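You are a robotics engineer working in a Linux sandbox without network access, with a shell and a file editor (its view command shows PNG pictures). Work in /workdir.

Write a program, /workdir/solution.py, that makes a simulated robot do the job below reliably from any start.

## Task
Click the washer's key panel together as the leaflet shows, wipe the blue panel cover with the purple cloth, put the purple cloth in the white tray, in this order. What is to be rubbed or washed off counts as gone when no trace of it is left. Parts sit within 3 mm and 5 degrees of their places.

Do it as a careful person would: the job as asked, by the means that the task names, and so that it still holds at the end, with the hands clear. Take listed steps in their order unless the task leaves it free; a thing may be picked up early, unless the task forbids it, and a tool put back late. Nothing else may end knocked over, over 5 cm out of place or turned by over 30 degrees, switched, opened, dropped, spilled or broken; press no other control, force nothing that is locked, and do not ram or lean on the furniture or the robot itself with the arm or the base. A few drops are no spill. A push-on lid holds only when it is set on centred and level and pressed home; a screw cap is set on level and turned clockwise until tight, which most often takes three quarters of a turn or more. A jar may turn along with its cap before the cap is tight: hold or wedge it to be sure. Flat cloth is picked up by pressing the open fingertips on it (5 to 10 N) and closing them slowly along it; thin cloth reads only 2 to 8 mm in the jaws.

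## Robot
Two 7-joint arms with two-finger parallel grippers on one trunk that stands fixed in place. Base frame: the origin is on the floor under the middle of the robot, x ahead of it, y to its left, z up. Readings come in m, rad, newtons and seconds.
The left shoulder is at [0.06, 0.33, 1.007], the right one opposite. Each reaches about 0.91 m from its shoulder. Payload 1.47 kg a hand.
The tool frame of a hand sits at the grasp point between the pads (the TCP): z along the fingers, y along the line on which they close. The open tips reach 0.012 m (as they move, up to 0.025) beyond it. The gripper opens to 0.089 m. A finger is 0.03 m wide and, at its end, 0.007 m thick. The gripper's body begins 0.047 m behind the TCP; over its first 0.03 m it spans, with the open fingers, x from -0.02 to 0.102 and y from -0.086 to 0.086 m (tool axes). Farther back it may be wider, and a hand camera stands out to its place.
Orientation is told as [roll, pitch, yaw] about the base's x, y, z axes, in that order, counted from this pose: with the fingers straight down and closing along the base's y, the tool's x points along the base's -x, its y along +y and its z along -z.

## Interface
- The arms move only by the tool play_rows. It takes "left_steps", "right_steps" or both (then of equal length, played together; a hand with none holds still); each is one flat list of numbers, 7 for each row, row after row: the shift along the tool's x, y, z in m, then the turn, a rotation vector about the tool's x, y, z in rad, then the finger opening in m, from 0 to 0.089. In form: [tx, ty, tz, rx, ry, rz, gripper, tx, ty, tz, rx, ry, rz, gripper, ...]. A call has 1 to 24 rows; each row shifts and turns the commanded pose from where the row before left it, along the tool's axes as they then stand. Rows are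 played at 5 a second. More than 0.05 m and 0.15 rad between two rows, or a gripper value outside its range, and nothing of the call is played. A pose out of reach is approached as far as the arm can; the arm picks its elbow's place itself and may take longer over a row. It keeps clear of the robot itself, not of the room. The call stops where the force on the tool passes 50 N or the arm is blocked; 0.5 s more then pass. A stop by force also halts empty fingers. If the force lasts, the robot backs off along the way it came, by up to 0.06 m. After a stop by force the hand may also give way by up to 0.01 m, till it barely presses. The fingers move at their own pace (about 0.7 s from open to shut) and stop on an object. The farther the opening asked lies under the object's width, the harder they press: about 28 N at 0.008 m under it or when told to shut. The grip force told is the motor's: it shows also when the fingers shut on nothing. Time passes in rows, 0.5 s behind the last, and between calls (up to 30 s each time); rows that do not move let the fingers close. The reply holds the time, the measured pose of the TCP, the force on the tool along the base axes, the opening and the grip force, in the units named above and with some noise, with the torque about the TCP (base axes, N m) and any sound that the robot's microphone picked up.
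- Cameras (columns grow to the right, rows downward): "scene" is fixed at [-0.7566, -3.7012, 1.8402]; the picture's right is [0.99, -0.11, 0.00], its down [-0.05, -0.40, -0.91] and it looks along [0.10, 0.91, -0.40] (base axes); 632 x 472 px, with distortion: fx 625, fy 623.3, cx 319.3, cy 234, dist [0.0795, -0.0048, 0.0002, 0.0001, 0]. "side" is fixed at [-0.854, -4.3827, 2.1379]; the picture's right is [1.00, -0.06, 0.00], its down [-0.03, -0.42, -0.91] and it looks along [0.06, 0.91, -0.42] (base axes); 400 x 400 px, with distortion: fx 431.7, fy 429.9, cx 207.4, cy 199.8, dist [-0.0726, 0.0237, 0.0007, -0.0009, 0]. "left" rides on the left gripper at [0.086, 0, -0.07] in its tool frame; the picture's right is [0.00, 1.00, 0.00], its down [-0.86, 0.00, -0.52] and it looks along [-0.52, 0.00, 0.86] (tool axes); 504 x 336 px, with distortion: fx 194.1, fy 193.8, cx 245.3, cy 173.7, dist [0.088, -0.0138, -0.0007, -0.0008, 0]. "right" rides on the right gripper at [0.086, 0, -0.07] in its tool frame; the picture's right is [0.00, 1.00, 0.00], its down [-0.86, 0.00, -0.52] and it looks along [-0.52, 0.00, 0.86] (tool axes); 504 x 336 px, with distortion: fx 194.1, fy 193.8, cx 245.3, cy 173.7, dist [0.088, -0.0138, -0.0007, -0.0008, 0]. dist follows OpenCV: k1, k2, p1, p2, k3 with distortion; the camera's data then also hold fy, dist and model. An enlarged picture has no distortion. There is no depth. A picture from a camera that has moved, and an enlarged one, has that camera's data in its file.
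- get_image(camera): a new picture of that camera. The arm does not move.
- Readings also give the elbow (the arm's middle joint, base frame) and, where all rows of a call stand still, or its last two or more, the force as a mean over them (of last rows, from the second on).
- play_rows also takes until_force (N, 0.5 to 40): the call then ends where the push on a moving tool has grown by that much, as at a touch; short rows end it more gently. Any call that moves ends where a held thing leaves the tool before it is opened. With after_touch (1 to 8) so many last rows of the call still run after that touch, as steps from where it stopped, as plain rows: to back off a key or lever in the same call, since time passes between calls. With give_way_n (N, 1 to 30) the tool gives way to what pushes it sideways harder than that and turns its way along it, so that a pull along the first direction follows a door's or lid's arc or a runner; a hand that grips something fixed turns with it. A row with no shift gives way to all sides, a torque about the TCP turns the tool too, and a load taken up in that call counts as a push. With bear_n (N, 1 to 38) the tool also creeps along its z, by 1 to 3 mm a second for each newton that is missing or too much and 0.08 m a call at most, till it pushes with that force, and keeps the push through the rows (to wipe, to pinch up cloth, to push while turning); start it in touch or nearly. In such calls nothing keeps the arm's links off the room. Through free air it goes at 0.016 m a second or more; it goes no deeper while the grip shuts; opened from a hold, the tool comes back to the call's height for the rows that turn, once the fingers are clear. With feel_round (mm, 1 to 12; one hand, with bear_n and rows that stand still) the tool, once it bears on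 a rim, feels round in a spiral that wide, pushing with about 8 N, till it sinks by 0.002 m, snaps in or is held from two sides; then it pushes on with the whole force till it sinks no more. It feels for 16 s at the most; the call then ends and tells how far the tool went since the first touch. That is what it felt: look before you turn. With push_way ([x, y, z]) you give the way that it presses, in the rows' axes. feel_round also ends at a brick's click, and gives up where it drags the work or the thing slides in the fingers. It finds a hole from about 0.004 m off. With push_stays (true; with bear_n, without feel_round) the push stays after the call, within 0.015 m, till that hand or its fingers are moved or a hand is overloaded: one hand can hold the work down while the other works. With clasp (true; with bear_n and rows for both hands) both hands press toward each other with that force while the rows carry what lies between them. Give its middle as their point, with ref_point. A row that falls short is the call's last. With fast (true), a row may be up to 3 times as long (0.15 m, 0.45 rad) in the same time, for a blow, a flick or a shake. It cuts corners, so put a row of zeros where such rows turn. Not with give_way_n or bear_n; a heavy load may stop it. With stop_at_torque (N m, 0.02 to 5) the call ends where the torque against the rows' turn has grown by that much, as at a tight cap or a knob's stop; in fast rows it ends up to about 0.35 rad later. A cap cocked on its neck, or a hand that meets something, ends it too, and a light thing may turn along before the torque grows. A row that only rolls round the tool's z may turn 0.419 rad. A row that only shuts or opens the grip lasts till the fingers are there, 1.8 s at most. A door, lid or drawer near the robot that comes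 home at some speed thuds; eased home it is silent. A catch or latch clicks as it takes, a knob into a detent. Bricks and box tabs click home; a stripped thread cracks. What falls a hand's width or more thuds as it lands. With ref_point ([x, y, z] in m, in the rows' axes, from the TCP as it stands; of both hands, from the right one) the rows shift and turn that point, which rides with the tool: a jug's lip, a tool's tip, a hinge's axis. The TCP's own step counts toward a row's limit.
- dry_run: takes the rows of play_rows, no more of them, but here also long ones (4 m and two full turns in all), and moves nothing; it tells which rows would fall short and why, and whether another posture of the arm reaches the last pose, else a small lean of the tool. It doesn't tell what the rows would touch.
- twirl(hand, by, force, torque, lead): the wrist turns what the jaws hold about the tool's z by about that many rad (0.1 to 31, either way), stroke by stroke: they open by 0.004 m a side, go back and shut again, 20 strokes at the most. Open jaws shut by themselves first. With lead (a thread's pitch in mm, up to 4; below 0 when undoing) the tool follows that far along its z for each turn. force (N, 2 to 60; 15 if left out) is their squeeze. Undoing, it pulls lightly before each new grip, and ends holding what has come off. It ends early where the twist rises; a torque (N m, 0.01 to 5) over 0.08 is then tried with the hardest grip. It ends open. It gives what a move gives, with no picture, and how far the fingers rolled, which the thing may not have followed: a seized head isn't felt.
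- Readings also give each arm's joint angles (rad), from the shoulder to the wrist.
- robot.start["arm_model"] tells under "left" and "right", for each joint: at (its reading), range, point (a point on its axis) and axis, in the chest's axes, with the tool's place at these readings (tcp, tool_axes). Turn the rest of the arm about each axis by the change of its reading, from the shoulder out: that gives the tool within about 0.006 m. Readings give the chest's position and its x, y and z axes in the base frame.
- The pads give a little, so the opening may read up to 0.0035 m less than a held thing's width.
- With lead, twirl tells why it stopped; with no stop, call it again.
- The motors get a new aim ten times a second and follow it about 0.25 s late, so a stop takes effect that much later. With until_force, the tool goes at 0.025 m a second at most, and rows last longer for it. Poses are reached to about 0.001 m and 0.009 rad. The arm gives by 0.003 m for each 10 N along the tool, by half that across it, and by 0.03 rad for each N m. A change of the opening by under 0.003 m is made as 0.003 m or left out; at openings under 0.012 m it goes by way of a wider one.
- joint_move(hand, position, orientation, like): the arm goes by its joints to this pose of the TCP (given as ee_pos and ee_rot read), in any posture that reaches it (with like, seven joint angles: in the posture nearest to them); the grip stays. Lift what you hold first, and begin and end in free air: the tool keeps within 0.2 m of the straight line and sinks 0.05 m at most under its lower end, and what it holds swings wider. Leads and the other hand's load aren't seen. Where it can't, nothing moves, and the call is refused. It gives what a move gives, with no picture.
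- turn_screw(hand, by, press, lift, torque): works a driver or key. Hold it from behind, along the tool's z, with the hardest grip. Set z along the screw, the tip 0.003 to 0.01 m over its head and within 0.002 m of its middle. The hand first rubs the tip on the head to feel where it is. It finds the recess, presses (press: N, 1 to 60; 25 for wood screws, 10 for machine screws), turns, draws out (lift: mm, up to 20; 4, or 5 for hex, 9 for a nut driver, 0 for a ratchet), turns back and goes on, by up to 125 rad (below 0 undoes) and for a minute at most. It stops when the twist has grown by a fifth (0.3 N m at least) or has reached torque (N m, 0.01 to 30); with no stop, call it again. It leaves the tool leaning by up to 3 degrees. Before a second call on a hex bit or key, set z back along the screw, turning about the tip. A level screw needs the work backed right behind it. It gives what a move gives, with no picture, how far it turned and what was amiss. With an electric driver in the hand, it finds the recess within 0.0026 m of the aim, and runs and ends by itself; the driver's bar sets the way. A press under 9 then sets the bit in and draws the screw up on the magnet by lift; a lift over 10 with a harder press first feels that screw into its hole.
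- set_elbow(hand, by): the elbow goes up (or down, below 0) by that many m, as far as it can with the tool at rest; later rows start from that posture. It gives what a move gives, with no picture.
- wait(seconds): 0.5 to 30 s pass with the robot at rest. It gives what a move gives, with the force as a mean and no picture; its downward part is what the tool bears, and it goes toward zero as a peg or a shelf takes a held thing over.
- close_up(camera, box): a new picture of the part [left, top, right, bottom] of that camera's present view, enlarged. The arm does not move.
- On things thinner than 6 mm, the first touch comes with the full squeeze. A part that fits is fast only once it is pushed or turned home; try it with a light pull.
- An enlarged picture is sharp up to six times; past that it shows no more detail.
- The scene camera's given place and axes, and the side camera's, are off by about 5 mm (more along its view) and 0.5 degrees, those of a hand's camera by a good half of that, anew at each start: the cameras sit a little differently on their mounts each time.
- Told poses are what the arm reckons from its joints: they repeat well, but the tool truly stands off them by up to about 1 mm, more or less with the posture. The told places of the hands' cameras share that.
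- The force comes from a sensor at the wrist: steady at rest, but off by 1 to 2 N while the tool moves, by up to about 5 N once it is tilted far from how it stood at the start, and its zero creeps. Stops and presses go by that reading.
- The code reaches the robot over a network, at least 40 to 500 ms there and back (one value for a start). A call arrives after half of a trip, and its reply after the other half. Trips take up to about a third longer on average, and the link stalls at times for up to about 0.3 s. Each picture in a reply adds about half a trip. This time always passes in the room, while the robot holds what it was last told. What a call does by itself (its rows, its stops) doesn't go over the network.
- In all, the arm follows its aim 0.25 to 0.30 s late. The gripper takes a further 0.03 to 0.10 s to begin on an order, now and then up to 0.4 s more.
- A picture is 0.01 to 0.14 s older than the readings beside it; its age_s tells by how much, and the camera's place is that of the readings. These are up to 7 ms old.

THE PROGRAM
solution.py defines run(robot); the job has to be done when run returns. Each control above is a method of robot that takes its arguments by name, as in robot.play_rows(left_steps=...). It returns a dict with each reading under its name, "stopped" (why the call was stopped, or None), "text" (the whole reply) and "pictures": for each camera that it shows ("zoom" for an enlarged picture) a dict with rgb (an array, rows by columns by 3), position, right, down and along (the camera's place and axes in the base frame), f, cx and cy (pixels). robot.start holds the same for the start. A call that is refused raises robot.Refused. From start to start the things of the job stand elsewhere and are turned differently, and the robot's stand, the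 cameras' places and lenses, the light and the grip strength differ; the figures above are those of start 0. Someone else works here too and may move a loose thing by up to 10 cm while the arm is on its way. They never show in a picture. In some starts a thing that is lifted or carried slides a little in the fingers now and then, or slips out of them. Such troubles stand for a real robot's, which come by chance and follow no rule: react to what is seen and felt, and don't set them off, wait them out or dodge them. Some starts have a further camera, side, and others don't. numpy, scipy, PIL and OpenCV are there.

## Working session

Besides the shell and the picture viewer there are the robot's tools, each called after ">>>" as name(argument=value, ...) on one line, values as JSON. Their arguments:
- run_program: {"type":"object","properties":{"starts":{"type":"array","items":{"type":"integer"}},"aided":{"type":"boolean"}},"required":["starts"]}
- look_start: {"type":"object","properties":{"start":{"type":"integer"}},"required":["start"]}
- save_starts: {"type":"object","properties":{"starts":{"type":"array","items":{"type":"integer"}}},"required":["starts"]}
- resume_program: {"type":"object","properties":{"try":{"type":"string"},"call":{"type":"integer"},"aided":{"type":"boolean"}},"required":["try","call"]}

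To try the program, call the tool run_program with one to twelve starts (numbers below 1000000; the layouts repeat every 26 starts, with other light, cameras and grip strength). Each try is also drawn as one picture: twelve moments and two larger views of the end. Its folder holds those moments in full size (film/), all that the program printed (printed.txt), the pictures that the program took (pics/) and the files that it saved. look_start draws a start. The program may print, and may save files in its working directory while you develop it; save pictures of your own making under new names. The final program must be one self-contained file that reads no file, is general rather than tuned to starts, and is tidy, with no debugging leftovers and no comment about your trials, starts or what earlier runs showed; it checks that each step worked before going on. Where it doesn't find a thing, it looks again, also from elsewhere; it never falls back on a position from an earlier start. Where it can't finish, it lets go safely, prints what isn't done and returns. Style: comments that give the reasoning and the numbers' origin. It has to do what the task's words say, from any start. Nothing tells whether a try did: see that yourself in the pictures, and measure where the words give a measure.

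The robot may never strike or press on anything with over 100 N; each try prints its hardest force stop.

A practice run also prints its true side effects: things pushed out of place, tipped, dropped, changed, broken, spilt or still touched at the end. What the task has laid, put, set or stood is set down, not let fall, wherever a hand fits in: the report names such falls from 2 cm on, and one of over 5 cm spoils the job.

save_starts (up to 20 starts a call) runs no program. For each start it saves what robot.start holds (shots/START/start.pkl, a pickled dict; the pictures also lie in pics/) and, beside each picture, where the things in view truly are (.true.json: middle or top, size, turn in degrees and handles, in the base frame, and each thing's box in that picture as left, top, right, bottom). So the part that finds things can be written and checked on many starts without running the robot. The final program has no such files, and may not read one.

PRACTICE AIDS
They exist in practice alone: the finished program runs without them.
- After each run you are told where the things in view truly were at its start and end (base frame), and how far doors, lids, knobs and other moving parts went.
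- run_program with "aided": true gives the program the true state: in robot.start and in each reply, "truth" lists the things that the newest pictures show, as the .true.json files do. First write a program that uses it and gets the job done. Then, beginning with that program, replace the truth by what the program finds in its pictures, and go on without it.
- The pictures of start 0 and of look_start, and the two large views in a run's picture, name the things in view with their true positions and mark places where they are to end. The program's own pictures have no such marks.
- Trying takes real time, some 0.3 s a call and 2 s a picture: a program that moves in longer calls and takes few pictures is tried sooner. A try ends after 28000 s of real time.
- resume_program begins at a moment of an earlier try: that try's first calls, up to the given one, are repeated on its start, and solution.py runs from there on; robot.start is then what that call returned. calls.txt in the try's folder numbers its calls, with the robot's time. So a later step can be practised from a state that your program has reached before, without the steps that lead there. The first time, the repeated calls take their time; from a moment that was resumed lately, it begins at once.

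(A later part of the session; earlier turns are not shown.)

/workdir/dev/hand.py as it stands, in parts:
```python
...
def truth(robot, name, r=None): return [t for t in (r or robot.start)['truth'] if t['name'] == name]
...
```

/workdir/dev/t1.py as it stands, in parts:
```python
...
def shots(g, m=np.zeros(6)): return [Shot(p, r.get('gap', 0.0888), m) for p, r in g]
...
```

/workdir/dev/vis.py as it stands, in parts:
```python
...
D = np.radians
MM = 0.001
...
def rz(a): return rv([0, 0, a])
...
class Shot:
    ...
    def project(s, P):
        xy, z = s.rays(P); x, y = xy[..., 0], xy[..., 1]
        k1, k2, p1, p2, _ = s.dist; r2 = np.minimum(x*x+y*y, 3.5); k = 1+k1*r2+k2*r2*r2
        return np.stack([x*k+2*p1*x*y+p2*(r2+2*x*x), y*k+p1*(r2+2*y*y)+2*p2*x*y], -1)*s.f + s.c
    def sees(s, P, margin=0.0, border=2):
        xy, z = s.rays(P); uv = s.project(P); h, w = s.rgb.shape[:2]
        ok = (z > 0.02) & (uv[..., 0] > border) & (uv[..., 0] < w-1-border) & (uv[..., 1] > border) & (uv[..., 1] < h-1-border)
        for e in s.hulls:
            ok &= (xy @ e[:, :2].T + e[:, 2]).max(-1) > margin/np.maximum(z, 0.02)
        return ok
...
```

```bash
cd /workdir; cat dev/ex7.py; echo ------; cat dev/ex10.py; echo ------; cat dev/ex11.py; echo -----; cat dev/ex12.py; echo ----; cat dev/t1.py; cat dev/sheet.py
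```

```text
def run(robot):
    L, R = hands(robot)
    bd = tpose(truth(robot, 'green circuit board')[0]); sh = (rz(D(-90)), np.array([.76, .05, .752]))
    dp = tpose(truth(robot, 'black display block')[0])
    L.turn_home(); R.turn_home()
    L.view(at(sh, 0, 0, 24), 0.18)
    f = fit(SHELL, *sh, L.look('sh', [(at(sh, -165, 0, 24), 50), (at(sh, 160, 0, 24), 50)]), FLAT); print('shell', show(f.R, f.t), f.share); sh = flat(f)
    # response to small steps
    for d in ([.3,0,0],[.3,0,0],[.3,0,0],[-.3,0,0],[-.3,0,0],[-.3,0,0],[0,.3,0],[0,.3,0],[0,.3,0],[0,-.3,0],[0,-.3,0],[0,0,-1],[0,0,-1],[0,0,1]):
        p0 = L.p; L.shift(np.array(d)*MM); print('step', d, ((L.p-p0)*1000).round(2), L.last['left_ee_rot'])
    for a in (.1, .1, .1, .1, -.1, -.1, -.1, -.1):
        p0 = L.p; L.shift(np.zeros(3), R=rz(D(a)) @ L.cR); print('turn', a, ((L.p-p0)*1000).round(2), L.last['left_ee_rot'])
    A = attitude(yaw_of(bd[0])+D(90), D(15))
    L.go(pinch(A, 0.03, at(bd, -22.6, -45, 70)), A, 0.03)
    f = fit(BOARD, *bd, L.look('bd'), FLAT); bd = flat(f); print('board', show(f.R, f.t), f.share)
    A = attitude(yaw_of(bd[0])+D(90), D(15))
    L.go(pinch(A, 0.03, at(bd, -22.6, -12.5, 20)), A, exact=2); L.say('over')
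    L.touch(0.0164, step=0.004); L.say('down')
    L.grip(0); L.say('grip'); L.hold(bd)
    L.shift(UP*0.045, 0.01)
    goal = (sh[0], at(sh, 0, 0, 28))
    L.bring((goal[0], goal[1]+UP*0.008), step=0.02); servo(L, BOARD, goal, 'held', [])
    L.touch(0.03); L.say('touch'); print('    board', show(*rel(sh, L.now())))
    L.press(8, 16, 24, 30); print('    board', show(*rel(sh, L.now())))
    print([t for t in L.last['truth'] if 'board' in t['name'] or 'shell' in t['name']])
    L.shift(UP*0.003, 0.001); L.say('pull')
    ss = L.look('pull')
    f = fit(SHELL, *sh, ss, FREE); print('shell pulled', show(*rel(sh, (f.R, f.t))), f.share)
    L.touch(0.01, step=0.001); L.say('touch')
    L.grip(0.03); L.say('open'); L.shift(UP*0.05, 0.01)
    L.view(at(sh, -100, 0, 24), 0.16, gap=0.089)
    ss = L.look('end', [(at(sh, -150, 0, 12), 70), (at(sh, -60, 0, 12), 70)])
    f = fit(BOARD, sh[0], at(sh, 0, 0, 8), ss, FREE); print('board', show(f.R, f.t), f.share)
    f = fit(SHELL, *sh, ss, FREE); print('shell', show(f.R, f.t), f.share)
    L.go([0.5, 0.3, 0.95], attitude(0, D(15)))
    R.view(at(dp, 0, 0, 12), 0.17)
    f = fit(DISPLAY, *dp, R.look('dp', [(at(dp, 0, 0, 12), 75)]), FLAT); dp = flat(f); print('disp', show(f.R, f.t), f.share)
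    A = attitude(yaw_of(dp[0])+np.pi, D(10))
    R.go(pinch(A, 0.045, at(dp, 12, 0, 25)), A, 0.045, exact=1)
    R.touch(0.023, step=0.004); R.say('down')
    R.grip(0); R.say('grip'); R.hold(dp)
    for g in (0.029, 0, 0.0285, 0, 0.028, 0, 0.0295, 0, 0.03, 0):
        R.grip(g); print('   gap asked', g, 'got', R.gap, R.last['right_grasp_force'], R.notes)
    R.shift(UP*0.04, 0.01)
    R.bring((rz(D(-90)), np.array([0.665, 0.0, 0.78])), step=0.03)
    R.touch(0.05); R.say('set')
    R.grip(0.045); R.shift(UP*0.06, 0.02); R.go([0.5, -0.3, 0.95], attitude(0, D(15)))
    L.go([0.55, 0.2, 0.92], attitude(D(-90), D(20)))
    L.wait()
------
def tell(H, *names): print('   TRUE', [(t['name'][:12], t['centre'], t['yaw'], t['tilt'], t['foot_top_z']) for t in H.last.get('truth', []) if any(n in t['name'] for n in names)])
def run(robot):
    L, R = hands(robot)
    sh = (rz(D(-90)), np.array([.7585, .048, .752])); dp = (rz(D(-90)), np.array([.665, 0, .74])); cv = (rz(D(-86)), np.array([.572, 0.05, .74]))
    A = attitude(D(-90), D(20))
    L.go(pinch(A, 0.045, at(sh, -165, 0, 75)), A, 0.045)
    ss = L.look('hdr', [(at(sh, -105, 0, 12), 75)])
    f = fit(SHELL, *sh, ss, FLAT); sh = flat(f); print('shell', show(f.R, f.t), f.share)
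    f = fit(BOARD, sh[0], at(sh, 0, 0, 8), ss, FLAT); bd = flat(f); print('board', show(f.R, f.t), f.share)
    for attempt in range(3):
        L.go(pinch(A, 0.045, at(dp, -35, 0, 70)), A, 0.045)
        f = fit(DISPLAY, *dp, L.look('dpl', [(at(dp, 0, 0, 12), 75)]), FLAT); dp = flat(f); print('disp', show(f.R, f.t), f.share)
        A = attitude(yaw_of(dp[0]), D(20))
        L.go(pinch(A, 0.045, at(dp, -5, 0, 50)), A)
        L.go(pinch(A, 0.045, at(dp, -5, 0, 7)), A, step=0.01); L.say('down')
        L.grip(0); L.say('grip'); L.hold(dp); L.shift(UP*0.045, 0.01)
        for i in range(3):
            b = L.now(); f = fit(DISPLAY, *b, L.look(f'creep{i}', [(at(b, 0, 0, 12), 90)]), [.005, .005, .003, .03, .05, .03]); print('   in hand', show(*rel(b, (f.R, f.t))), round(f.share, 2)); L.wait(3)
        goal = (sh[0], at(bd, -105, 0, 20))
        L.bring((goal[0], goal[1]+UP*0.008), step=0.02)
        if L.gap > 0.02: break
        L.go(gap=0.089); L.view([0.68, 0.05, 0.74], 0.2); L.look('lost'); L.wait(); dp = tpose(truth(robot, 'black display block', L.last)[0])
    servo(L, DISPLAY, goal, 'hd', [(0, 0, 12, 90)], [.005, .005, .003, .03, .05, .03], tol=0.0005, atol=D(0.5))
    L.touch(0.03); L.say('touch'); print('    disp', show(*rel(bd, L.now())))
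    L.look('dtouch', [(L.now()[1], 90)]); tell(L, 'display', 'board')
    L.grip(0.0285); L.say('open'); L.shift(UP*0.012, 0.002); L.say('up')
    L.go(pinch(A, 0.045, at(sh, -165, 0, 75)), A, 0.045)
    ss = L.look('dset', [(at(sh, -105, 0, 12), 75)]); tell(L, 'display', 'board')
    f = fit(DISPLAY, sh[0], at(bd, -105, 0, 4), ss, FREE); print('disp', show(*rel(bd, (f.R, f.t))), f.share)
    L.go(pinch(A, 0, at(bd, -105, 0, 25)), A, 0)
    L.touch(0.03); L.say('touch'); L.press(5, 10, 15, 20, 25); L.shift(UP*0.02)
    L.go(pinch(A, 0.045, at(sh, -165, 0, 75)), A, 0.045)
    ss = L.look('dhome', [(at(sh, -105, 0, 12), 75)]); tell(L, 'display', 'board')
    f = fit(DISPLAY, sh[0], at(bd, -105, 0, 3), ss, FREE); print('disp', show(*rel(bd, (f.R, f.t))), f.share)
    L.wait()
------
def tell(H, *names): print('   TRUE', [(t['name'][:12], t['centre'], t['yaw'], t['tilt'], t['foot_top_z']) for t in H.last.get('truth', []) if any(n in t['name'] for n in names) and t['centre'][0] > 0.74])
def run(robot):
    L, R = hands(robot)
    sh = (rz(D(-90)), np.array([.7585, .048, .752])); cv = (rz(D(-86)), np.array([.572, 0.05, .74]))
    L.view(at(sh, 0, 0, 24), 0.18, gap=0.089)
    f = fit(SHELL, *sh, L.look('sh', [(at(sh, -165, 0, 24), 50), (at(sh, 160, 0, 24), 50)]), FLAT); print('shell', show(f.R, f.t), f.share); sh = flat(f)
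    A = attitude(yaw_of(cv[0]), D(30))
    for attempt in range(4):
        L.go(pinch(A, 0.075, at(cv, -35, 0, 60)), A, 0.075); ss = L.look('cv2', [(at(cv, 100, 0, 14), 90)]); L.wait(); cv = tpose(truth(robot, 'blue panel cover', L.last)[0])
        f = fit(COVER, *cv, ss, FLAT); print('cover', show(f.R, f.t), f.share); cv = flat(f); A = attitude(yaw_of(cv[0]), D(30))
        L.go(pinch(A, 0.075, at(cv, -35, 0, 30)), A)
        L.go(pinch(A, 0.057, at(cv, -35, 0, 2)), A, step=0.01)
        L.grip(0); L.say('grip'); L.hold(cv); L.shift(UP*0.045, 0.01); L.wait()
        goal = (sh[0], at(sh, 0, 0, 29))
        if L.gap < 0.05: continue
        L.bring((goal[0], goal[1]+UP*0.008), step=0.02)
        if L.gap > 0.05: break
    servo(L, COVER, goal, 'hc', [(100, 0, 14, 100)], FREE, tol=0.0006, atol=D(0.3))
    L.touch(0.03); L.say('touch'); print('    cover', show(*rel(sh, L.now())))
    L.press(8, 16, 24); print('    cover', show(*rel(sh, L.now())))
    L.grip(0.075); L.shift(UP*0.06, 0.01); L.go([0.5, 0.3, 0.95], attitude(0, D(15)), 0.089)
    cv = (sh[0], at(sh, 0, 0, 13))
    caps = [(0.661, -0.128), (0.671, -0.169), (0.624, -0.27), (0.546, -0.228), (0.649, -0.215), (0.558, -0.283)]
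    A = attitude(0, D(27))
    R.go(pinch(A, 0.089, at(cv, 90, 0, 70)), A, 0.089)
    f = fit(COVER, *cv, R.look('cvr', [(at(cv, 90, 0, 14), 130)]), FLAT); print('cover', show(f.R, f.t), f.share); cv = flat(f)
    if f.share < 0.6: return
    for k, xy in enumerate(caps):
        c = (np.eye(3), np.array([*xy, 0.74]))
        R.go(pinch(A, 0.02, at(c, -25, 0, 60)), A, 0.05)
        f = fit(CAP, *c, R.look(f'cap{k}', [(at(c, 0, 0, 10), 45)])[1:], [.005, .005, .001, .001, .001, .001]); print('cap', show(f.R, f.t), round(f.share, 2)); c = (np.eye(3), f.t)
        R.go(pinch(A, 0.02, at(c, -4, 0, 32)), A, 0.032)
        R.go(pinch(A, 0.02, at(c, -4, 0, 10)), A, step=0.008); R.grip(0); R.say('grip'); R.hold(c); R.shift(UP*0.055, 0.015)
        goal = (np.eye(3), at(cv, KEYS[k], 0, 17))
        R.bring((goal[0], goal[1] + UP*0.012), step=0.02)
        if R.gap < 0.015: print('LOST CAP'); R.go([0.55, -0.2, 0.9], A, 0.089); continue
        b = R.now(); ss = R.look(f'hcap{k}', [(at(b, 0, 0, 10), 45), (at(b, 0, 0, -10), 120)])
        f = fit(CAP, *b, ss[1:2], [.003, .001, .002, .01, .05, .001], (2, 1.2, .6)); print('   in hand', show(*rel(b, (f.R, f.t))), round(f.share, 2)); R.hold((f.R, f.t))
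        f = fit(COVER, *cv, [ss[0], ss[2]], [.002, .002, .001, .004, .004, .005], (2, 1.2, .8)); print('   cover', show(*rel(cv, (f.R, f.t))), round(f.share, 2)); cv = flat(f)
        goal = (np.eye(3), at(cv, KEYS[k], 0, 17))
        R.bring(goal, step=0.006); print('   hover', show(*rel(goal, R.now())))
        R.touch(0.0115, step=0.0015); R.say('touch'); print('   cap', show(*rel(goal, R.now())))
        if R.now()[1][2] > goal[1][2] - 0.005:
            p0 = R.cp; R.shift(-R.give() @ UP*3); p1 = R.cp; rows = []
            for a in np.arange(1, 21)*np.pi/4:
                rows += [[*(R.cR.T @ (d := p1 + a/(5*np.pi)*0.0025*np.array([np.cos(a), np.sin(a), 0]) - (q if rows else p1))), 0, 0, 0, R.aim]]; q = p1 + a/(5*np.pi)*0.0025*np.array([np.cos(a), np.sin(a), 0])
            R.play(rows + R.still(2)); R.say('spiral'); print('   cap', show(*rel(goal, R.now())))
            R.go(R.p, R.R)
            R.touch(R.now()[1][2] - goal[1][2] + 0.0115, step=0.0015); R.say('touch'); print('   cap', show(*rel(goal, R.now())))
        R.grip(0.0225); R.shift(UP*0.016); R.look(f'set{k}', [(at(goal), 60)]); tell(R, 'cap')
        R.shift(UP*0.006); R.grip(0); R.go(pinch(A, 0, at(cv, KEYS[k], 0, 30)), A)
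        R.touch(0.012); R.say('touch'); R.press(4, 8, 12, 16); R.shift(UP*0.03, 0.01)
    R.view(at(cv, 90, 0, 14), 0.18, gap=0.089); R.look('end', [(at(cv, 90, 0, 14), 130)]); tell(R, 'cap', 'cover')
    R.go([0.5, -0.3, 0.95], attitude(0, D(15)))
    R.wait()
-----
def tell(H, *names): print('   TRUE', [{k: v for k, v in t.items() if k not in ('box', 'name', 'corners')} for t in H.last.get('truth', []) if any(n in t['name'] for n in names)])
def run(robot):
    L, R = hands(robot)
    cv = (rz(D(-90)), np.array([.7585, .048, .765]))
    L.view(at(cv, -105, 0, 14), 0.18, gap=0.089)
    f = fit(COVER, *cv, L.look('dirt', [(at(cv, -105, 0, 14), 90)]), FLAT); print('cover', show(f.R, f.t), f.share); cv = flat(f)
    R.view([0.70, 0.25, 0.79], 0.42, D(75), D(85))
    A = attitude(D(-90), 0); c = np.array([0.62, 0.382, 0.745])
    L.go(c + UP*0.06, A, 0.06); L.go(c + UP*(tip_reach(0.06)+0.006), step=0.02)
    L.touch(0.02, 3); L.say('touch')
    L.play(L.still(6), bear_n=7); L.say('bear')
    L.play([[0]*6 + [g] for g in np.linspace(0.057, 0, 20)] + [[0]*7]*3, bear_n=7); L.aim = 0; L.say('pinch')
    R.look('pinch', [(L.p, 60)])
    L.play(L.rows(L.cp + UP*0.03, L.cR, 0.01) + L.still(3)); L.say('up'); L.learn(1)
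    L.go(L.cp + UP*0.12, step=0.02); L.say('lift'); L.look('lift'); R.look('hang', [(L.p - UP*0.05, 70)]); L.wait(); tell(L, 'purple')
    A = attitude(D(-90), D(22))
    L.go(pinch(A, 0.005, at(cv, -105, 0, 140)), A, step=0.02)
    L.go(pinch(A, 0.005, at(cv, -105, 0, 40)), A, step=0.015); L.say('above'); R.look('above', [(L.p - UP*0.03, 60)])
    L.touch(0.04, 3); L.say('touch'); print('tip over cover', (L.p - pinch(A, L.gap, at(cv, -105, 0, 14)))*1000); R.look('on', [(L.p - UP*0.03, 60)]); L.look('onl')
    L.shift(-L.give() @ UP*6); L.say('6 N')
    for u in (-60, -105, 105, -45):
        L.shift(cv[0] @ [u*MM, 0, 0], 0.012); L.say('stroke')
    R.look('after', [(L.p - UP*0.03, 60)]); L.look('afterl')
    L.shift(UP*0.11, 0.02); L.learn(1); L.go(L.cp + [0, 0.12, 0]); L.say('up'); L.look('see', [(at(cv, -105, 0, 14), 60)])
    R.look('seer', [(at(cv, -105, 0, 14), 40)])
    L.wait()
----
import sys, pickle, re, time; sys.path.insert(0, 'dev')
from vis import *
def groups(run):
    G = {}
    for n, p, r in pickle.load(open(run+'/shots.pkl', 'rb')):
        G.setdefault(n.split('_')[0], []).append((p, r))
    return G
def shots(g, m=np.zeros(6)): return [Shot(p, r.get('gap', 0.0888), m) for p, r in g]
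def report(shapes, f, ss):
    "per shape: shift u, v and growth u, v in mm"
    out = {}
    rows = []
    for sh, e in f.found:
        W = e['P'] @ f.R.T + f.t; uv = sh.project(W)
        J = np.column_stack([((sh.project(W+f.R[:, i]*1e-5)-uv)*e['nm']).sum(1)/1e-5/e['scale'] for i in range(3)])
        rows.append(np.column_stack([J, e['scale']]))
    return np.vstack(rows)
if __name__ == '__main__':
    G = groups('runs/006_start1'); ims = []
    free = [.01, .01, .01, .05, .05, .05]
    for n, g in G.items():
        if 'cv' in n:
            ss = shots(g); t0 = time.time()
            f = fit(COVER, rz(D(-86)), np.array([.572, .05, .74]), ss, free, (6, 4, 2, 1, .8))
            print(n, f.t.round(4), np.degrees(Rot.from_matrix(f.R).as_euler('xyz')).round(2), f.n, round(f.share, 2), round(time.time()-t0, 2))
            if n in ('Lcv0', 'Rcv3'): ims += [draw(COVER, f.R, f.t, s, k=1.3) for s in ss]
    ims = [cv2.resize(i, (655, 437)) for i in ims]
    cv2.imwrite('pics/a.png', np.vstack([np.hstack(ims[:3]), np.hstack(ims[3:])]))
def ortho(shots_, R, t, hu, hv, res):
    us = np.arange(-hu, hu, res)+res/2; vs = -(np.arange(-hv, hv, res)+res/2)
    U, V = np.meshgrid(us, vs); P = np.stack([U, V, 0*U], -1)*MM @ R.T + t
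    out = np.zeros(U.shape+(3,), np.uint8)
    for s in shots_:
        uv = s.project(P).astype(np.float32); h, w = s.rgb.shape[:2]
        ok = (uv[..., 0] > 0) & (uv[..., 0] < w-1) & (uv[..., 1] > 0) & (uv[..., 1] < h-1)
        out[ok] = np.clip(cv2.remap(s.rgb, uv[..., 0], uv[..., 1], cv2.INTER_CUBIC), 0, 255)[ok]
    return out[:, :, ::-1].copy()
import sys, pickle, cv2, numpy as np, re
def sheet(run, pat, out='pics/a.png', cols=3, w=504):
    S = pickle.load(open(run+'/shots.pkl', 'rb')); ims = []
    for n, p, r in S:
        if re.search(pat, n):
            im = p["rgb"][:, :, ::-1].copy(); im = cv2.rotate(im, cv2.ROTATE_180) if p["right"][1] > 0.5 else im
            k = min(w/im.shape[1], w*2/3/im.shape[0]); im = cv2.resize(im, None, fx=k, fy=k, interpolation=cv2.INTER_CUBIC)
            c = np.zeros((int(w*2/3)+1, w+1, 3), np.uint8); c[:im.shape[0], :im.shape[1]] = im
            cv2.putText(c, n, (4, 16), 0, 0.5, (0, 255, 255), 1); ims.append(c)
    while len(ims) % cols: ims.append(np.zeros_like(ims[0]))
    cv2.imwrite(out, np.vstack([np.hstack(ims[i:i+cols]) for i in range(0, len(ims), cols)]))
if __name__ == '__main__':
    a = sys.argv
    sheet(a[1], a[2], a[3] if len(a) > 3 else 'pics/a.png', int(a[4]) if len(a) > 4 else 3, int(a[5]) if len(a) > 5 else 504)
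```

```bash
cd /workdir; python dev/sheet.py runs/018_start30 '.' pics/a.png 3 504; python - <<'E'
import pickle
T=pickle.load(open('runs/018_start30/truth.pkl','rb'))
seen=set()
for t in T:
    k=(t['name'],tuple(t['centre']))
    if k in seen: continue
    seen.add(k); print({k:v for k,v in t.items() if k not in('box','corners')})
E
cat runs/016_start1/printed.txt | cut -c1-260
```

```text
{'name': 'green circuit board', 'centre': [0.669, 0.061, 0.747], 'size': [0.36, 0.038, 0.015], 'yaw': -91.0, 'tilt': 0, 'foot_top_z': [0.74, 0.755]}
{'name': 'black display block', 'centre': [0.744, -0.309, 0.746], 'size': [0.1, 0.028, 0.012], 'yaw': -118.0, 'tilt': 0, 'foot_top_z': [0.74, 0.752]}
{'name': 'blue panel cover', 'centre': [0.592, 0.033, 0.747], 'size': [0.381, 0.057, 0.014], 'yaw': -90.0, 'tilt': 0, 'foot_top_z': [0.74, 0.754]}
{'name': 'silver key cap', 'centre': [0.625, -0.264, 0.75], 'size': [0.02, 0.02, 0.02], 'yaw': -147.0, 'tilt': 0, 'foot_top_z': [0.74, 0.76]}
{'name': 'silver key cap', 'centre': [0.649, -0.147, 0.75], 'size': [0.02, 0.02, 0.02], 'yaw': 179.0, 'tilt': 0, 'foot_top_z': [0.74, 0.76]}
{'name': 'silver key cap', 'centre': [0.723, -0.192, 0.75], 'size': [0.02, 0.02, 0.02], 'yaw': -179.0, 'tilt': 0, 'foot_top_z': [0.74, 0.76]}
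{'name': 'silver key cap', 'centre': [0.649, -0.187, 0.75], 'size': [0.02, 0.02, 0.02], 'yaw': 178.0, 'tilt': 0, 'foot_top_z': [0.74, 0.76]}
{'name': 'red key cap', 'centre': [0.568, -0.217, 0.75], 'size': [0.02, 0.02, 0.02], 'yaw': -162.0, 'tilt': 0, 'foot_top_z': [0.74, 0.76]}
{'name': 'green key cap', 'centre': [0.769, -0.22, 0.75], 'size': [0.02, 0.02, 0.02], 'yaw': 171.0, 'tilt': 0, 'foot_top_z': [0.74, 0.76]}
{'name': 'purple cloth', 'centre': [0.62, 0.382, 0.743], 'top_z': 0.749, 'own_corners': [[0.53, 0.426, 0.742], [0.531, 0.425, 0.745], [0.71, 0.421, 0.745], [0.709, 0.424, 0.742]], 'lies_open': 0.56}
cover [758.58  47.86 765.85] [ -0.03   0.   -90.15] 0.7868852459016393
  [touch] t=514.5 p=[620.2 381.7 765.7] dc=[0. 0. 0.] dr=[0. 0. 0.] gap=0.0595 F=[-0.1 -0.4  1.9] T=[0.08 0.04 0.01] ['stopped in row 6 ']
  [bear] t=516.3 p=[620.6 381.7 764.8] dc=[ 0.4  0.  -0.9] dr=[ 0.1 -0.1  0. ] gap=0.06 F=[-0.9 -0.5  6.6] T=[0.1  0.09 0.01] 
  [pinch] t=524.9 p=[621.4 381.5 769.3] dc=[ 1.2 -0.2  3.6] dr=[ 0.1 -0.5  0. ] gap=0.0072 F=[-0.6 -0.6  7. ] T=[0.1  0.16 0.01] 
  [up] t=526.9 p=[619.4 381.7 794.5] dc=[-0.8  0.  -1.2] dr=[ 0.1 -0.2  0. ] gap=0.0064 F=[ 0.3 -0.6  0. ] T=[0.1  0.08 0.  ] 
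  [lift] t=529.3 p=[620.1 382.  914.7] dc=[0.3 0.1 0.1] dr=[ 0.   0.1 -0. ] gap=0.0064 F=[ 0.4 -0.7 -0.1] T=[0.12 0.08 0.  ] 
   TRUE [{'centre': [0.622, 0.383, 0.866], 'top_z': 0.915, 'own_corners': [[0.61, 0.425, 0.82], [0.588, 0.425, 0.831], [0.642, 0.426, 0.832], [0.635, 0.424, 0.824]], 'lies_open': 0.16}]
  [above] t=537.2 p=[758.3 148.4 834.3] dc=[-0.3  0.1  0. ] dr=[ 0.1  0.1 -0.1] gap=0.0064 F=[ 0.3 -0.6  0. ] T=[ 0.1   0.06 -0.02] 
  [touch] t=540.5 p=[759.  147.7 815.9] dc=[0. 0. 0.] dr=[0. 0. 0.] gap=0.0064 F=[-0.2 -0.3  2.2] T=[0.1  0.02 0.  ] ['stopped in row 12']
tip over cover [ 0.1433 -0.5045  7.5303]
  [6 N] t=542.4 p=[757.7 148.4 814.4] dc=[0.6 0.2 4.3] dr=[-0.1 -0.4 -0.1] gap=0.0064 F=[ 1.1 -1.2  5.9] T=[ 0.14 -0.02 -0.03] 
  [stroke] t=544.6 p=[756.7 206.  813.3] dc=[-0.5 -2.2  3.2] dr=[-0.3 -0.2 -0.1] gap=0.0064 F=[ 0.  -3.   5.5] T=[ 0.08 -0.01 -0.03] 
  [stroke] t=547.6 p=[756.4 312.7 809.6] dc=[-1.1 -0.5 -0.5] dr=[-0.1  0.   0. ] gap=0.0064 F=[ 0.1 -0.8  0.3] T=[0.12 0.02 0.  ] 
  [stroke] t=550.6 p=[757.3 208.9 813.2] dc=[0.1 0.7 3.1] dr=[ 0.1 -0.2  0.1] gap=0.0064 F=[0.3 1.1 3.9] T=[0.22 0.04 0.  ] 
  [stroke] t=552.6 p=[756.4 253.2 810.1] dc=[-1. -0.  0.] dr=[-0.1  0.1 -0. ] gap=0.0064 F=[ 0.  -0.5  0.6] T=[0.09 0.04 0.  ] 
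  [up] t=557.3 p=[754.4 372.9 918.8] dc=[-1.  -0.3 -0.4] dr=[ 0. -0. -0.] gap=0.0064 F=[ 0.4 -0.6  0. ] T=[ 0.1   0.07 -0.02] Traceback (most recent call last):
  File "<stdin>", line 5, in <module>
KeyError: 'centre'
```

View /workdir/pics/a.png

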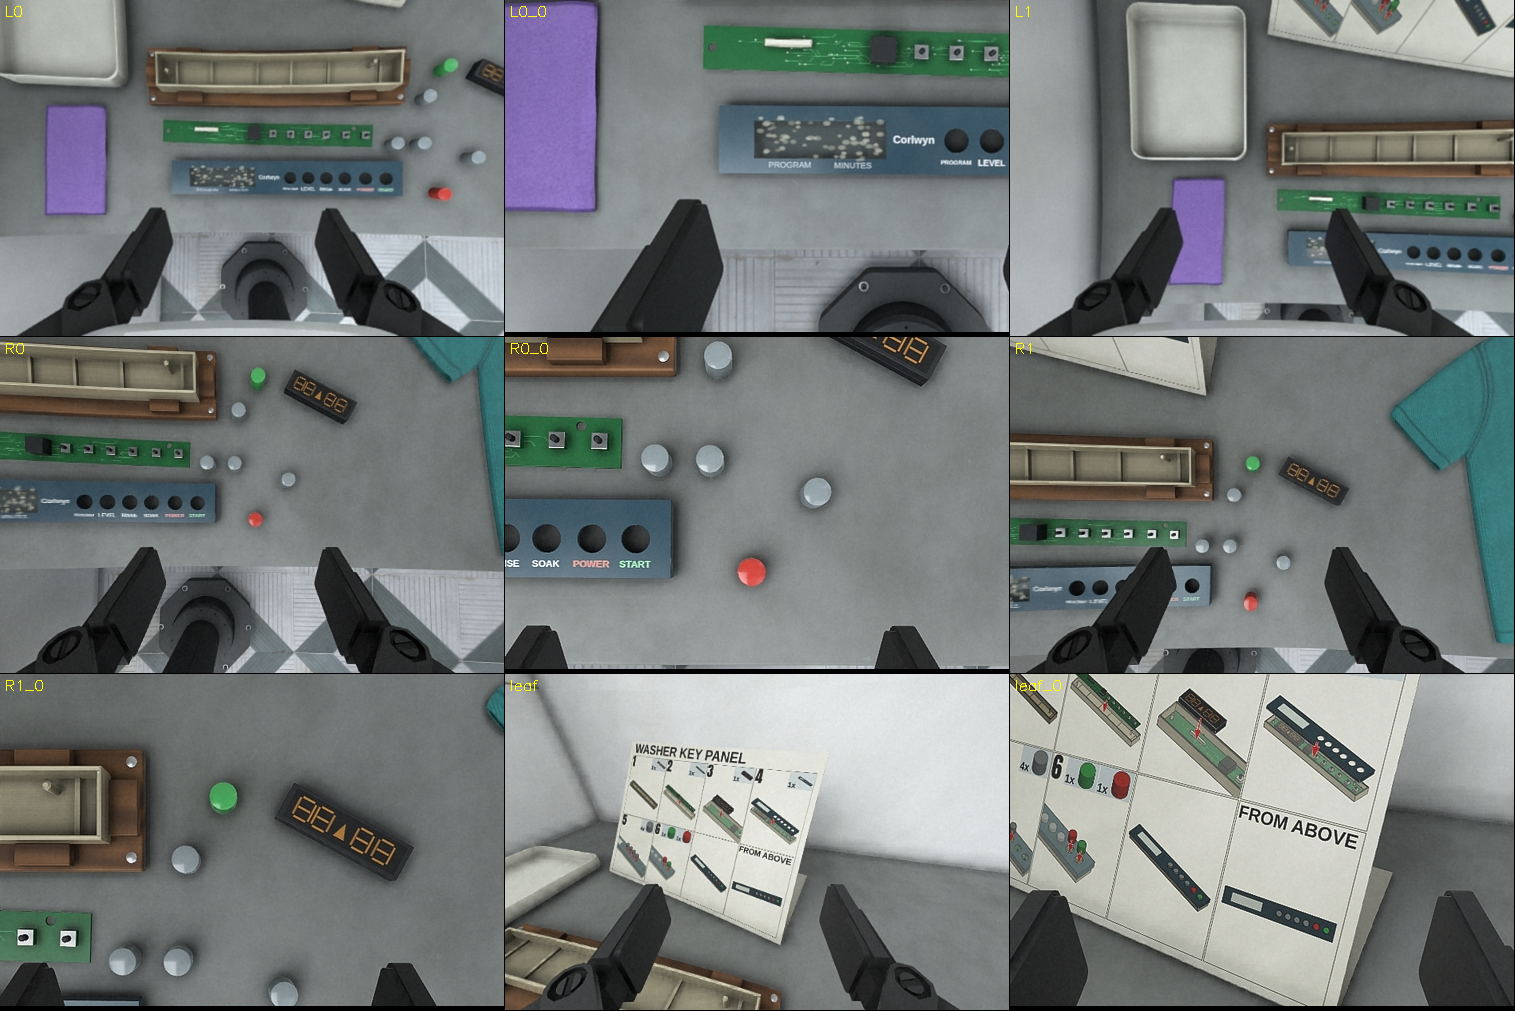

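```bash
cd /workdir; cat > dev/t3.py <<'E'
import sys, pickle, glob; sys.path.insert(0,'dev')
from vis import *
np.set_printoptions(suppress=True, linewidth=200, precision=2)
RUNS=sorted(glob.glob('runs/017_*')+glob.glob('runs/018_*'))
def load(run):
    S={n:Shot(p,0.089) for n,p,r in pickle.load(open(run+'/shots.pkl','rb'))}
    T={}
    for t in pickle.load(open(run+'/truth.pkl','rb')):
        k=(t['name'],tuple(t.get('centre',t.get('top',[0]))))
        T[k]=t
    return S,list(T.values())
def col(s,P):
    uv=s.project(np.array(P)).astype(np.float32).reshape(1,-1,2)
    return np.median(cv2.remap(s.rgb,uv[...,0],uv[...,1],cv2.INTER_LINEAR)[0],0)
if __name__=='__main__':
  for run in RUNS:
    S,T=load(run)
    if run==RUNS[0]:
        for t in T:
            if 'cap' not in t['name']: print({k:v for k,v in t.items() if k!='box'})
    g=np.stack(np.meshgrid(np.linspace(.52,.85,30),np.linspace(-.4,.3,40),[.74]),-1).reshape(-1,3)
    out=[]
    for cam in ('L0','R0'):
        s=S[cam]; tb=col(s,g[s.sees(g)]); out.append(f'{cam} tb {tb.round()}')
        def f(c): 
            l=np.log((c+8)/(tb+8)); return f'[{l.mean():.2f} {l[0]-l[1]:.2f} {l[2]-l[1]:.2f}]'
        def pts(t,us,vs,w): return [rz(D(t['yaw']))@np.array([u,v,0])*MM+[*t['centre'][:2],.74+w*MM] for u in us for v in vs]
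        for t in T:
            n=t['name']
            if cam=='L0':
                if 'cover' in n: out.append('cvL'+f(col(s,pts(t,(-180,-175,-170),(-15,0,15),14)))+' cvR'+f(col(s,pts(t,(30,60,90,150),(18,22),14))))
                if 'board' in n: out.append('bd'+f(col(s,pts(t,(-160,-150,-140,-60,25,55),(-10,10),2))))
                if 'purple' in n: out.append('cl'+f(col(s,[[.62,.382,.745]])))
            else:
                if 'cap' in n: out.append(n[0]+f(col(s,pts(t,(-3,0,3),(-3,0,3),19))))
                if 'display' in n: out.append('dp'+f(col(s,pts(t,(-44,44),(-8,0,8),12))))
    print(run[-2:],' '.join(out))
E
python dev/t3.py
python - <<'E'
import pickle,glob,numpy as np
np.set_printoptions(suppress=True, precision=2, linewidth=200)
for i in range(0,26,3):
    s=pickle.load(open(f'/workdir/shots/{i}/start.pkl','rb'))
    print(i,s['left_ee_pos'],s['left_ee_rot'],s['left_joint angles'][6],s['right_ee_pos'],s['right_ee_rot'],s['right_joint angles'][6], s['chest position'])
print(s.keys()); print(s['arm_model']['left'])
E
```

```text
{'name': 'green circuit board', 'centre': [0.65, 0.036, 0.747], 'size': [0.36, 0.038, 0.015], 'yaw': -90.0, 'tilt': 0, 'foot_top_z': [0.74, 0.755]}
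{'name': 'black display block', 'centre': [0.75, -0.283, 0.746], 'size': [0.1, 0.028, 0.012], 'yaw': -55.0, 'tilt': 0, 'foot_top_z': [0.74, 0.752]}
{'name': 'blue panel cover', 'centre': [0.563, 0.092, 0.747], 'size': [0.381, 0.057, 0.014], 'yaw': -85.0, 'tilt': 0, 'foot_top_z': [0.74, 0.754]}
{'name': 'purple cloth', 'centre': [0.62, 0.382, 0.743], 'corners': [[0.53, 0.336, 0.743], [0.711, 0.334, 0.742], [0.709, 0.424, 0.742], [0.53, 0.426, 0.742]], 'top_z': 0.749, 'own_corners': [[0.53, 0.426, 0.742], [0.531, 0.425, 0.745], [0.71, 0.421, 0.745], [0.709, 0.424, 0.742]], 'lies_open': 0.56}
{'name': 'panel tray', 'top': [0.86, 0.385, 0.744], 'size': [0.174, 0.229], 'yaw': -90.0}
{'name': 'beige panel shell', 'centre': [0.76, 0.05, 0.764], 'size': [0.374, 0.05, 0.024], 'yaw': -90.0, 'tilt': 0, 'foot_top_z': [0.752, 0.776]}
{'name': 'white tray', 'centre': [0.86, 0.385, 0.755], 'size': [0.18, 0.235, 0.03], 'yaw': -90.0, 'tilt': 0, 'foot_top_z': [0.74, 0.77]}
{'name': 'leaflet', 'centre': [0.967, -0.079, 0.873], 'size': [0.42, 0.193, 0.265], 'yaw': -79.0, 'tilt': 0, 'foot_top_z': [0.74, 1.005]}
26 L0 tb [99. 99. 97.] bd[-0.46 -0.71 -0.39] cvL[0.16 -0.11 0.11] cvR[-0.35 -0.29 0.17] cl[0.13 0.20 0.51] R0 tb [111. 114. 115.] dp[-0.85 0.08 0.08] s[0.30 -0.06 0.07] s[0.26 -0.06 0.06] s[0.25 -0.05 0.06] s[0.28 -0.04 0.06] r[-0.14 0.98 -0.09] g[0.05 -0.68 -0.47]
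27 L0 tb [106. 113. 110.] bd[-0.37 -0.71 -0.39] cvL[0.24 -0.11 0.10] cvR[-0.27 -0.28 0.18] cl[0.23 0.20 0.50] R0 tb [119. 118. 111.] dp[-0.90 0.00 0.04] s[0.31 -0.06 0.06] s[0.30 -0.05 0.06] s[0.41 -0.05 0.06] s[0.30 -0.05 0.06] r[-0.10 0.97 -0.07] g[0.13 -0.58 -0.40]
28 L0 tb [110. 116. 118.] bd[-0.35 -0.65 -0.39] cvL[0.12 -0.13 0.12] cvR[-0.17 -0.27 0.17] cl[0.23 0.22 0.50] R0 tb [119. 123. 125.] dp[-0.93 -0.01 0.04] s[0.32 -0.06 0.05] s[0.31 -0.06 0.05] s[0.30 -0.06 0.05] s[0.30 -0.06 0.05] r[-0.15 0.98 -0.09] g[0.04 -0.71 -0.51]
29 L0 tb [126. 125. 120.] bd[-0.46 -0.61 -0.37] cvL[0.04 -0.14 0.14] cvR[-0.31 -0.26 0.19] cl[0.21 0.21 0.50] R0 tb [134. 133. 125.] dp[-0.76 -0.02 0.04] s[0.29 -0.06 0.07] s[0.27 -0.06 0.08] s[0.24 -0.06 0.08] s[0.27 -0.06 0.08] r[-0.14 0.94 -0.06] g[0.00 -0.72 -0.48]
30 L0 tb [106. 111. 108.] bd[-0.42 -0.70 -0.41] cvL[-0.05 -0.16 0.14] cvR[-0.29 -0.27 0.18] cl[0.18 0.22 0.49] R0 tb [107. 109. 106.] dp[-0.68 0.06 0.01] s[0.32 -0.05 0.06] s[0.29 -0.06 0.06] s[0.31 -0.06 0.05] s[0.30 -0.06 0.06] r[-0.11 0.96 -0.08] g[0.02 -0.70 -0.48]
31 L0 tb [111. 108. 101.] bd[-0.34 -0.64 -0.36] cvL[0.06 -0.15 0.13] cvR[-0.31 -0.28 0.19] cl[0.23 0.22 0.51] R0 tb [138. 130. 121.] dp[-0.96 -0.00 -0.02] s[0.27 -0.04 0.07] s[0.24 -0.05 0.07] s[0.26 -0.05 0.06] s[0.25 -0.05 0.07] r[-0.05 0.83 -0.00] g[-0.02 -0.64 -0.45]
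32 L0 tb [106. 104.  99.] bd[-0.35 -0.61 -0.35] cvL[0.11 -0.14 0.12] cvR[-0.23 -0.28 0.18] cl[0.22 0.21 0.49] R0 tb [108. 100.  89.] dp[-0.76 0.04 0.02] s[0.32 -0.05 0.07] s[0.34 -0.06 0.08] s[0.35 -0.06 0.08] s[0.36 -0.06 0.08] r[-0.08 0.99 -0.07] g[0.14 -0.63 -0.45]
33 L0 tb [110. 111. 111.] bd[-0.43 -0.71 -0.40] cvL[0.09 -0.11 0.12] cvR[-0.28 -0.27 0.17] cl[0.17 0.22 0.50] R0 tb [144. 150. 147.] dp[-0.74 0.04 0.06] s[0.29 -0.05 0.06] s[0.29 -0.05 0.06] s[0.32 -0.05 0.06] s[0.32 -0.05 0.06] r[-0.11 0.92 -0.06] g[0.05 -0.66 -0.46]
34 L0 tb [100. 100.  93.] bd[-0.44 -0.73 -0.39] cvL[0.15 -0.11 0.13] cvR[-0.29 -0.29 0.19] cl[0.19 0.21 0.52] R0 tb [111. 114. 110.] dp[-0.91 0.02 -0.01] s[0.32 -0.05 0.06] s[0.30 -0.05 0.06] s[0.27 -0.05 0.06] s[0.29 -0.05 0.06] r[-0.11 0.99 -0.08] g[0.03 -0.68 -0.48]
35 L0 tb [127. 131. 135.] bd[-0.44 -0.71 -0.40] cvL[0.06 -0.15 0.12] cvR[-0.32 -0.27 0.18] cl[0.20 0.22 0.50] R0 tb [138. 141. 142.] dp[-0.89 -0.01 0.04] s[0.30 -0.06 0.06] s[0.29 -0.06 0.07] s[0.28 -0.06 0.07] s[0.27 -0.06 0.06] r[-0.16 0.94 -0.07] g[-0.02 -0.70 -0.47]
36 L0 tb [116. 115. 107.] bd[-0.46 -0.72 -0.42] cvL[0.14 -0.10 0.12] cvR[-0.32 -0.27 0.18] cl[0.15 0.22 0.51] R0 tb [114. 116. 110.] dp[-0.30 -0.01 0.03] s[0.22 -0.04 0.07] s[0.29 -0.05 0.07] s[0.19 -0.04 0.07] s[-0.04 -0.05 0.05] r[-0.08 0.90 -0.04] g[0.06 -0.56 -0.38]
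37 L0 tb [103. 106. 101.] bd[-0.42 -0.64 -0.36] cvL[0.18 -0.10 0.10] cvR[-0.27 -0.28 0.17] cl[0.16 0.21 0.49] R0 tb [123. 116. 107.] dp[-0.82 0.01 0.05] s[0.28 -0.05 0.05] s[0.25 -0.06 0.05] s[0.29 -0.05 0.05] s[0.25 -0.05 0.05] r[-0.12 0.98 -0.06] g[-0.00 -0.69 -0.50]
0 [0.4141, 0.2068, 1.0356] [0.0, 0.0, 0.0] -2.71 [0.4466, -0.1208, 1.0467] [0.0, 0.0, 0.0] -2.618 [0.0, -0.0, 1.0071]
3 [0.415, 0.206, 1.0942] [0.0, 0.0, 0.0] -2.719 [0.4771, -0.6341, 1.0068] [0.0, 0.0, -0.002] 2.508 [-0.0001, 0.0001, 1.0069]
6 [0.4018, 0.23, 1.0522] [0.0, -0.001, 0.0] -2.738 [0.4597, -0.6562, 1.0981] [0.0, 0.0, -0.002] 2.431 [-0.0001, 0.0001, 1.0069]
9 [0.4031, 0.2278, 1.0685] [0.0, 0.0, 0.0] -2.738 [0.4846, -0.6237, 1.0112] [0.0, 0.0, 0.0] 2.531 [0.0002, -0.0002, 1.0071]
12 [0.4844, 0.3361, 0.9921] [0.0, 0.0, 0.0] -2.791 [0.3768, -0.1066, 1.0844] [0.0, 0.0, 0.0] -2.468 [-0.0, 0.0, 1.007]
15 [0.4492, 0.2884, 1.0391] [0.002, 0.0, 0.0] -2.651 [0.4711, -0.6423, 1.0194] [0.0, 0.0, 0.0] 2.47 [-0.0, -0.0001, 1.007]
18 [0.415, 0.2046, 1.0771] [0.0, -0.002, 0.0] -2.379 [0.3884, -0.5594, 1.0663] [0.0, 0.0, 0.0] 2.466 [-0.0002, 0.0, 1.007]
21 [0.3519, 0.1719, 1.097] [0.0, 0.0, 0.0] -2.412 [0.3753, -0.5769, 1.0909] [0.0, 0.0, 0.0] 2.44 [-0.0, 0.0001, 1.0069]
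24 [0.411, 0.2128, 1.0395] [0.0, -0.002, 0.0] -2.368 [0.4578, -0.0669, 1.033] [0.0, 0.0, 0.0] -2.557 [0.0, 0.0001, 1.0069]
dict_keys(['stopped', 'text', 'time', 'left_ee_pos', 'left_ee_rot', 'left_wrist_force', 'left_torque', 'left_finger_gap', 'left_grasp_force', 'left_joint angles', 'left_elbow', 'right_ee_pos', 'right_ee_rot', 'right_wrist_force', 'right_torque', 'right_finger_gap', 'right_grasp_force', 'right_joint angles', 'right_elbow', 'chest position', 'chest axes', 'head pan, tilt', 'pictures', 'arm_model'])
{'at': [1.45194, -0.64874, -0.85853, 2.17328, -0.48031, 1.44391, -2.36859], 'range': [[-3.05433, 3.05433], [-2.02458, 2.05949], [-3.05433, 3.05433], [-0.05236, 3.15905], [-3.05433, 3.05433], [-1.65806, 3.10669], [-3.05433, 3.05433]], 'point': [[0.06, 0.33, 0.0], [0.06, 0.33, 0.0], [0.039, 0.5058, 0.2335], [0.0817, 0.4834, 0.2542], [0.3563, 0.2659, 0.2792], [0.3563, 0.2659, 0.2792], [0.4108, 0.2129, 0.1822]], 'axis': [[0.0, 0.0, -1.0], [0.9929, 0.1186, 0.0], [0.0717, -0.6, -0.7968], [0.5774, 0.6764, -0.4573], [-0.7107, 0.6921, 0.1262], [0.6977, 0.7163, 0.0012], [-0.0011, -0.0007, 1.0]], 'slides': [False, False, False, False, False, False, False], 'tcp': [0.411, 0.213, 0.0324], 'tool_axes': [[-1.0, -0.0007, -0.0011], [-0.0007, 1.0, 0.0007], [0.0011, 0.0007, -1.0]]}
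```

```bash
cd /workdir; cat > dev/t4.py <<'E'
import sys; sys.path.insert(0,'dev')
from t3 import *
res=0.002
xs=np.arange(0.95,0.45,-res); ys=np.arange(0.2,-0.5,-res)
def plan(s,z):
    X,Y=np.meshgrid(xs,ys,indexing='ij'); P=np.stack([X,Y,0*X+z],-1)
    uv=s.project(P).astype(np.float32); ok=s.sees(P,0.002)
    l=np.log(cv2.remap(cv2.GaussianBlur(s.rgb,(0,0),0.6),uv[...,0],uv[...,1],cv2.INTER_LINEAR)+8)
    f=np.stack([l.mean(-1),l[...,0]-l[...,1],l[...,2]-l[...,1]],-1)
    f-=np.median(f[ok&(X>0.5)],0)
    f[~ok]=0
    return f
ims=[]
for run in RUNS[4:]:
    S,T=load(run); f=plan(S['R0'],0.758)
    ims.append(np.vstack([cv2.cvtColor(np.clip(128+f[...,0]*200,0,255).astype(np.uint8),cv2.COLOR_GRAY2BGR),cv2.cvtColor(np.clip(128+(f[...,2]-f[...,1])*700,0,255).astype(np.uint8),cv2.COLOR_GRAY2BGR)]))
cv2.imwrite('pics/a.png',np.vstack([np.hstack(ims[:4]),np.hstack(ims[4:])]))
E
python dev/t4.py; python dev/sheet.py runs/018_start36 'R|L0$' pics/b.png 3 504
```

```text
(no output)
```

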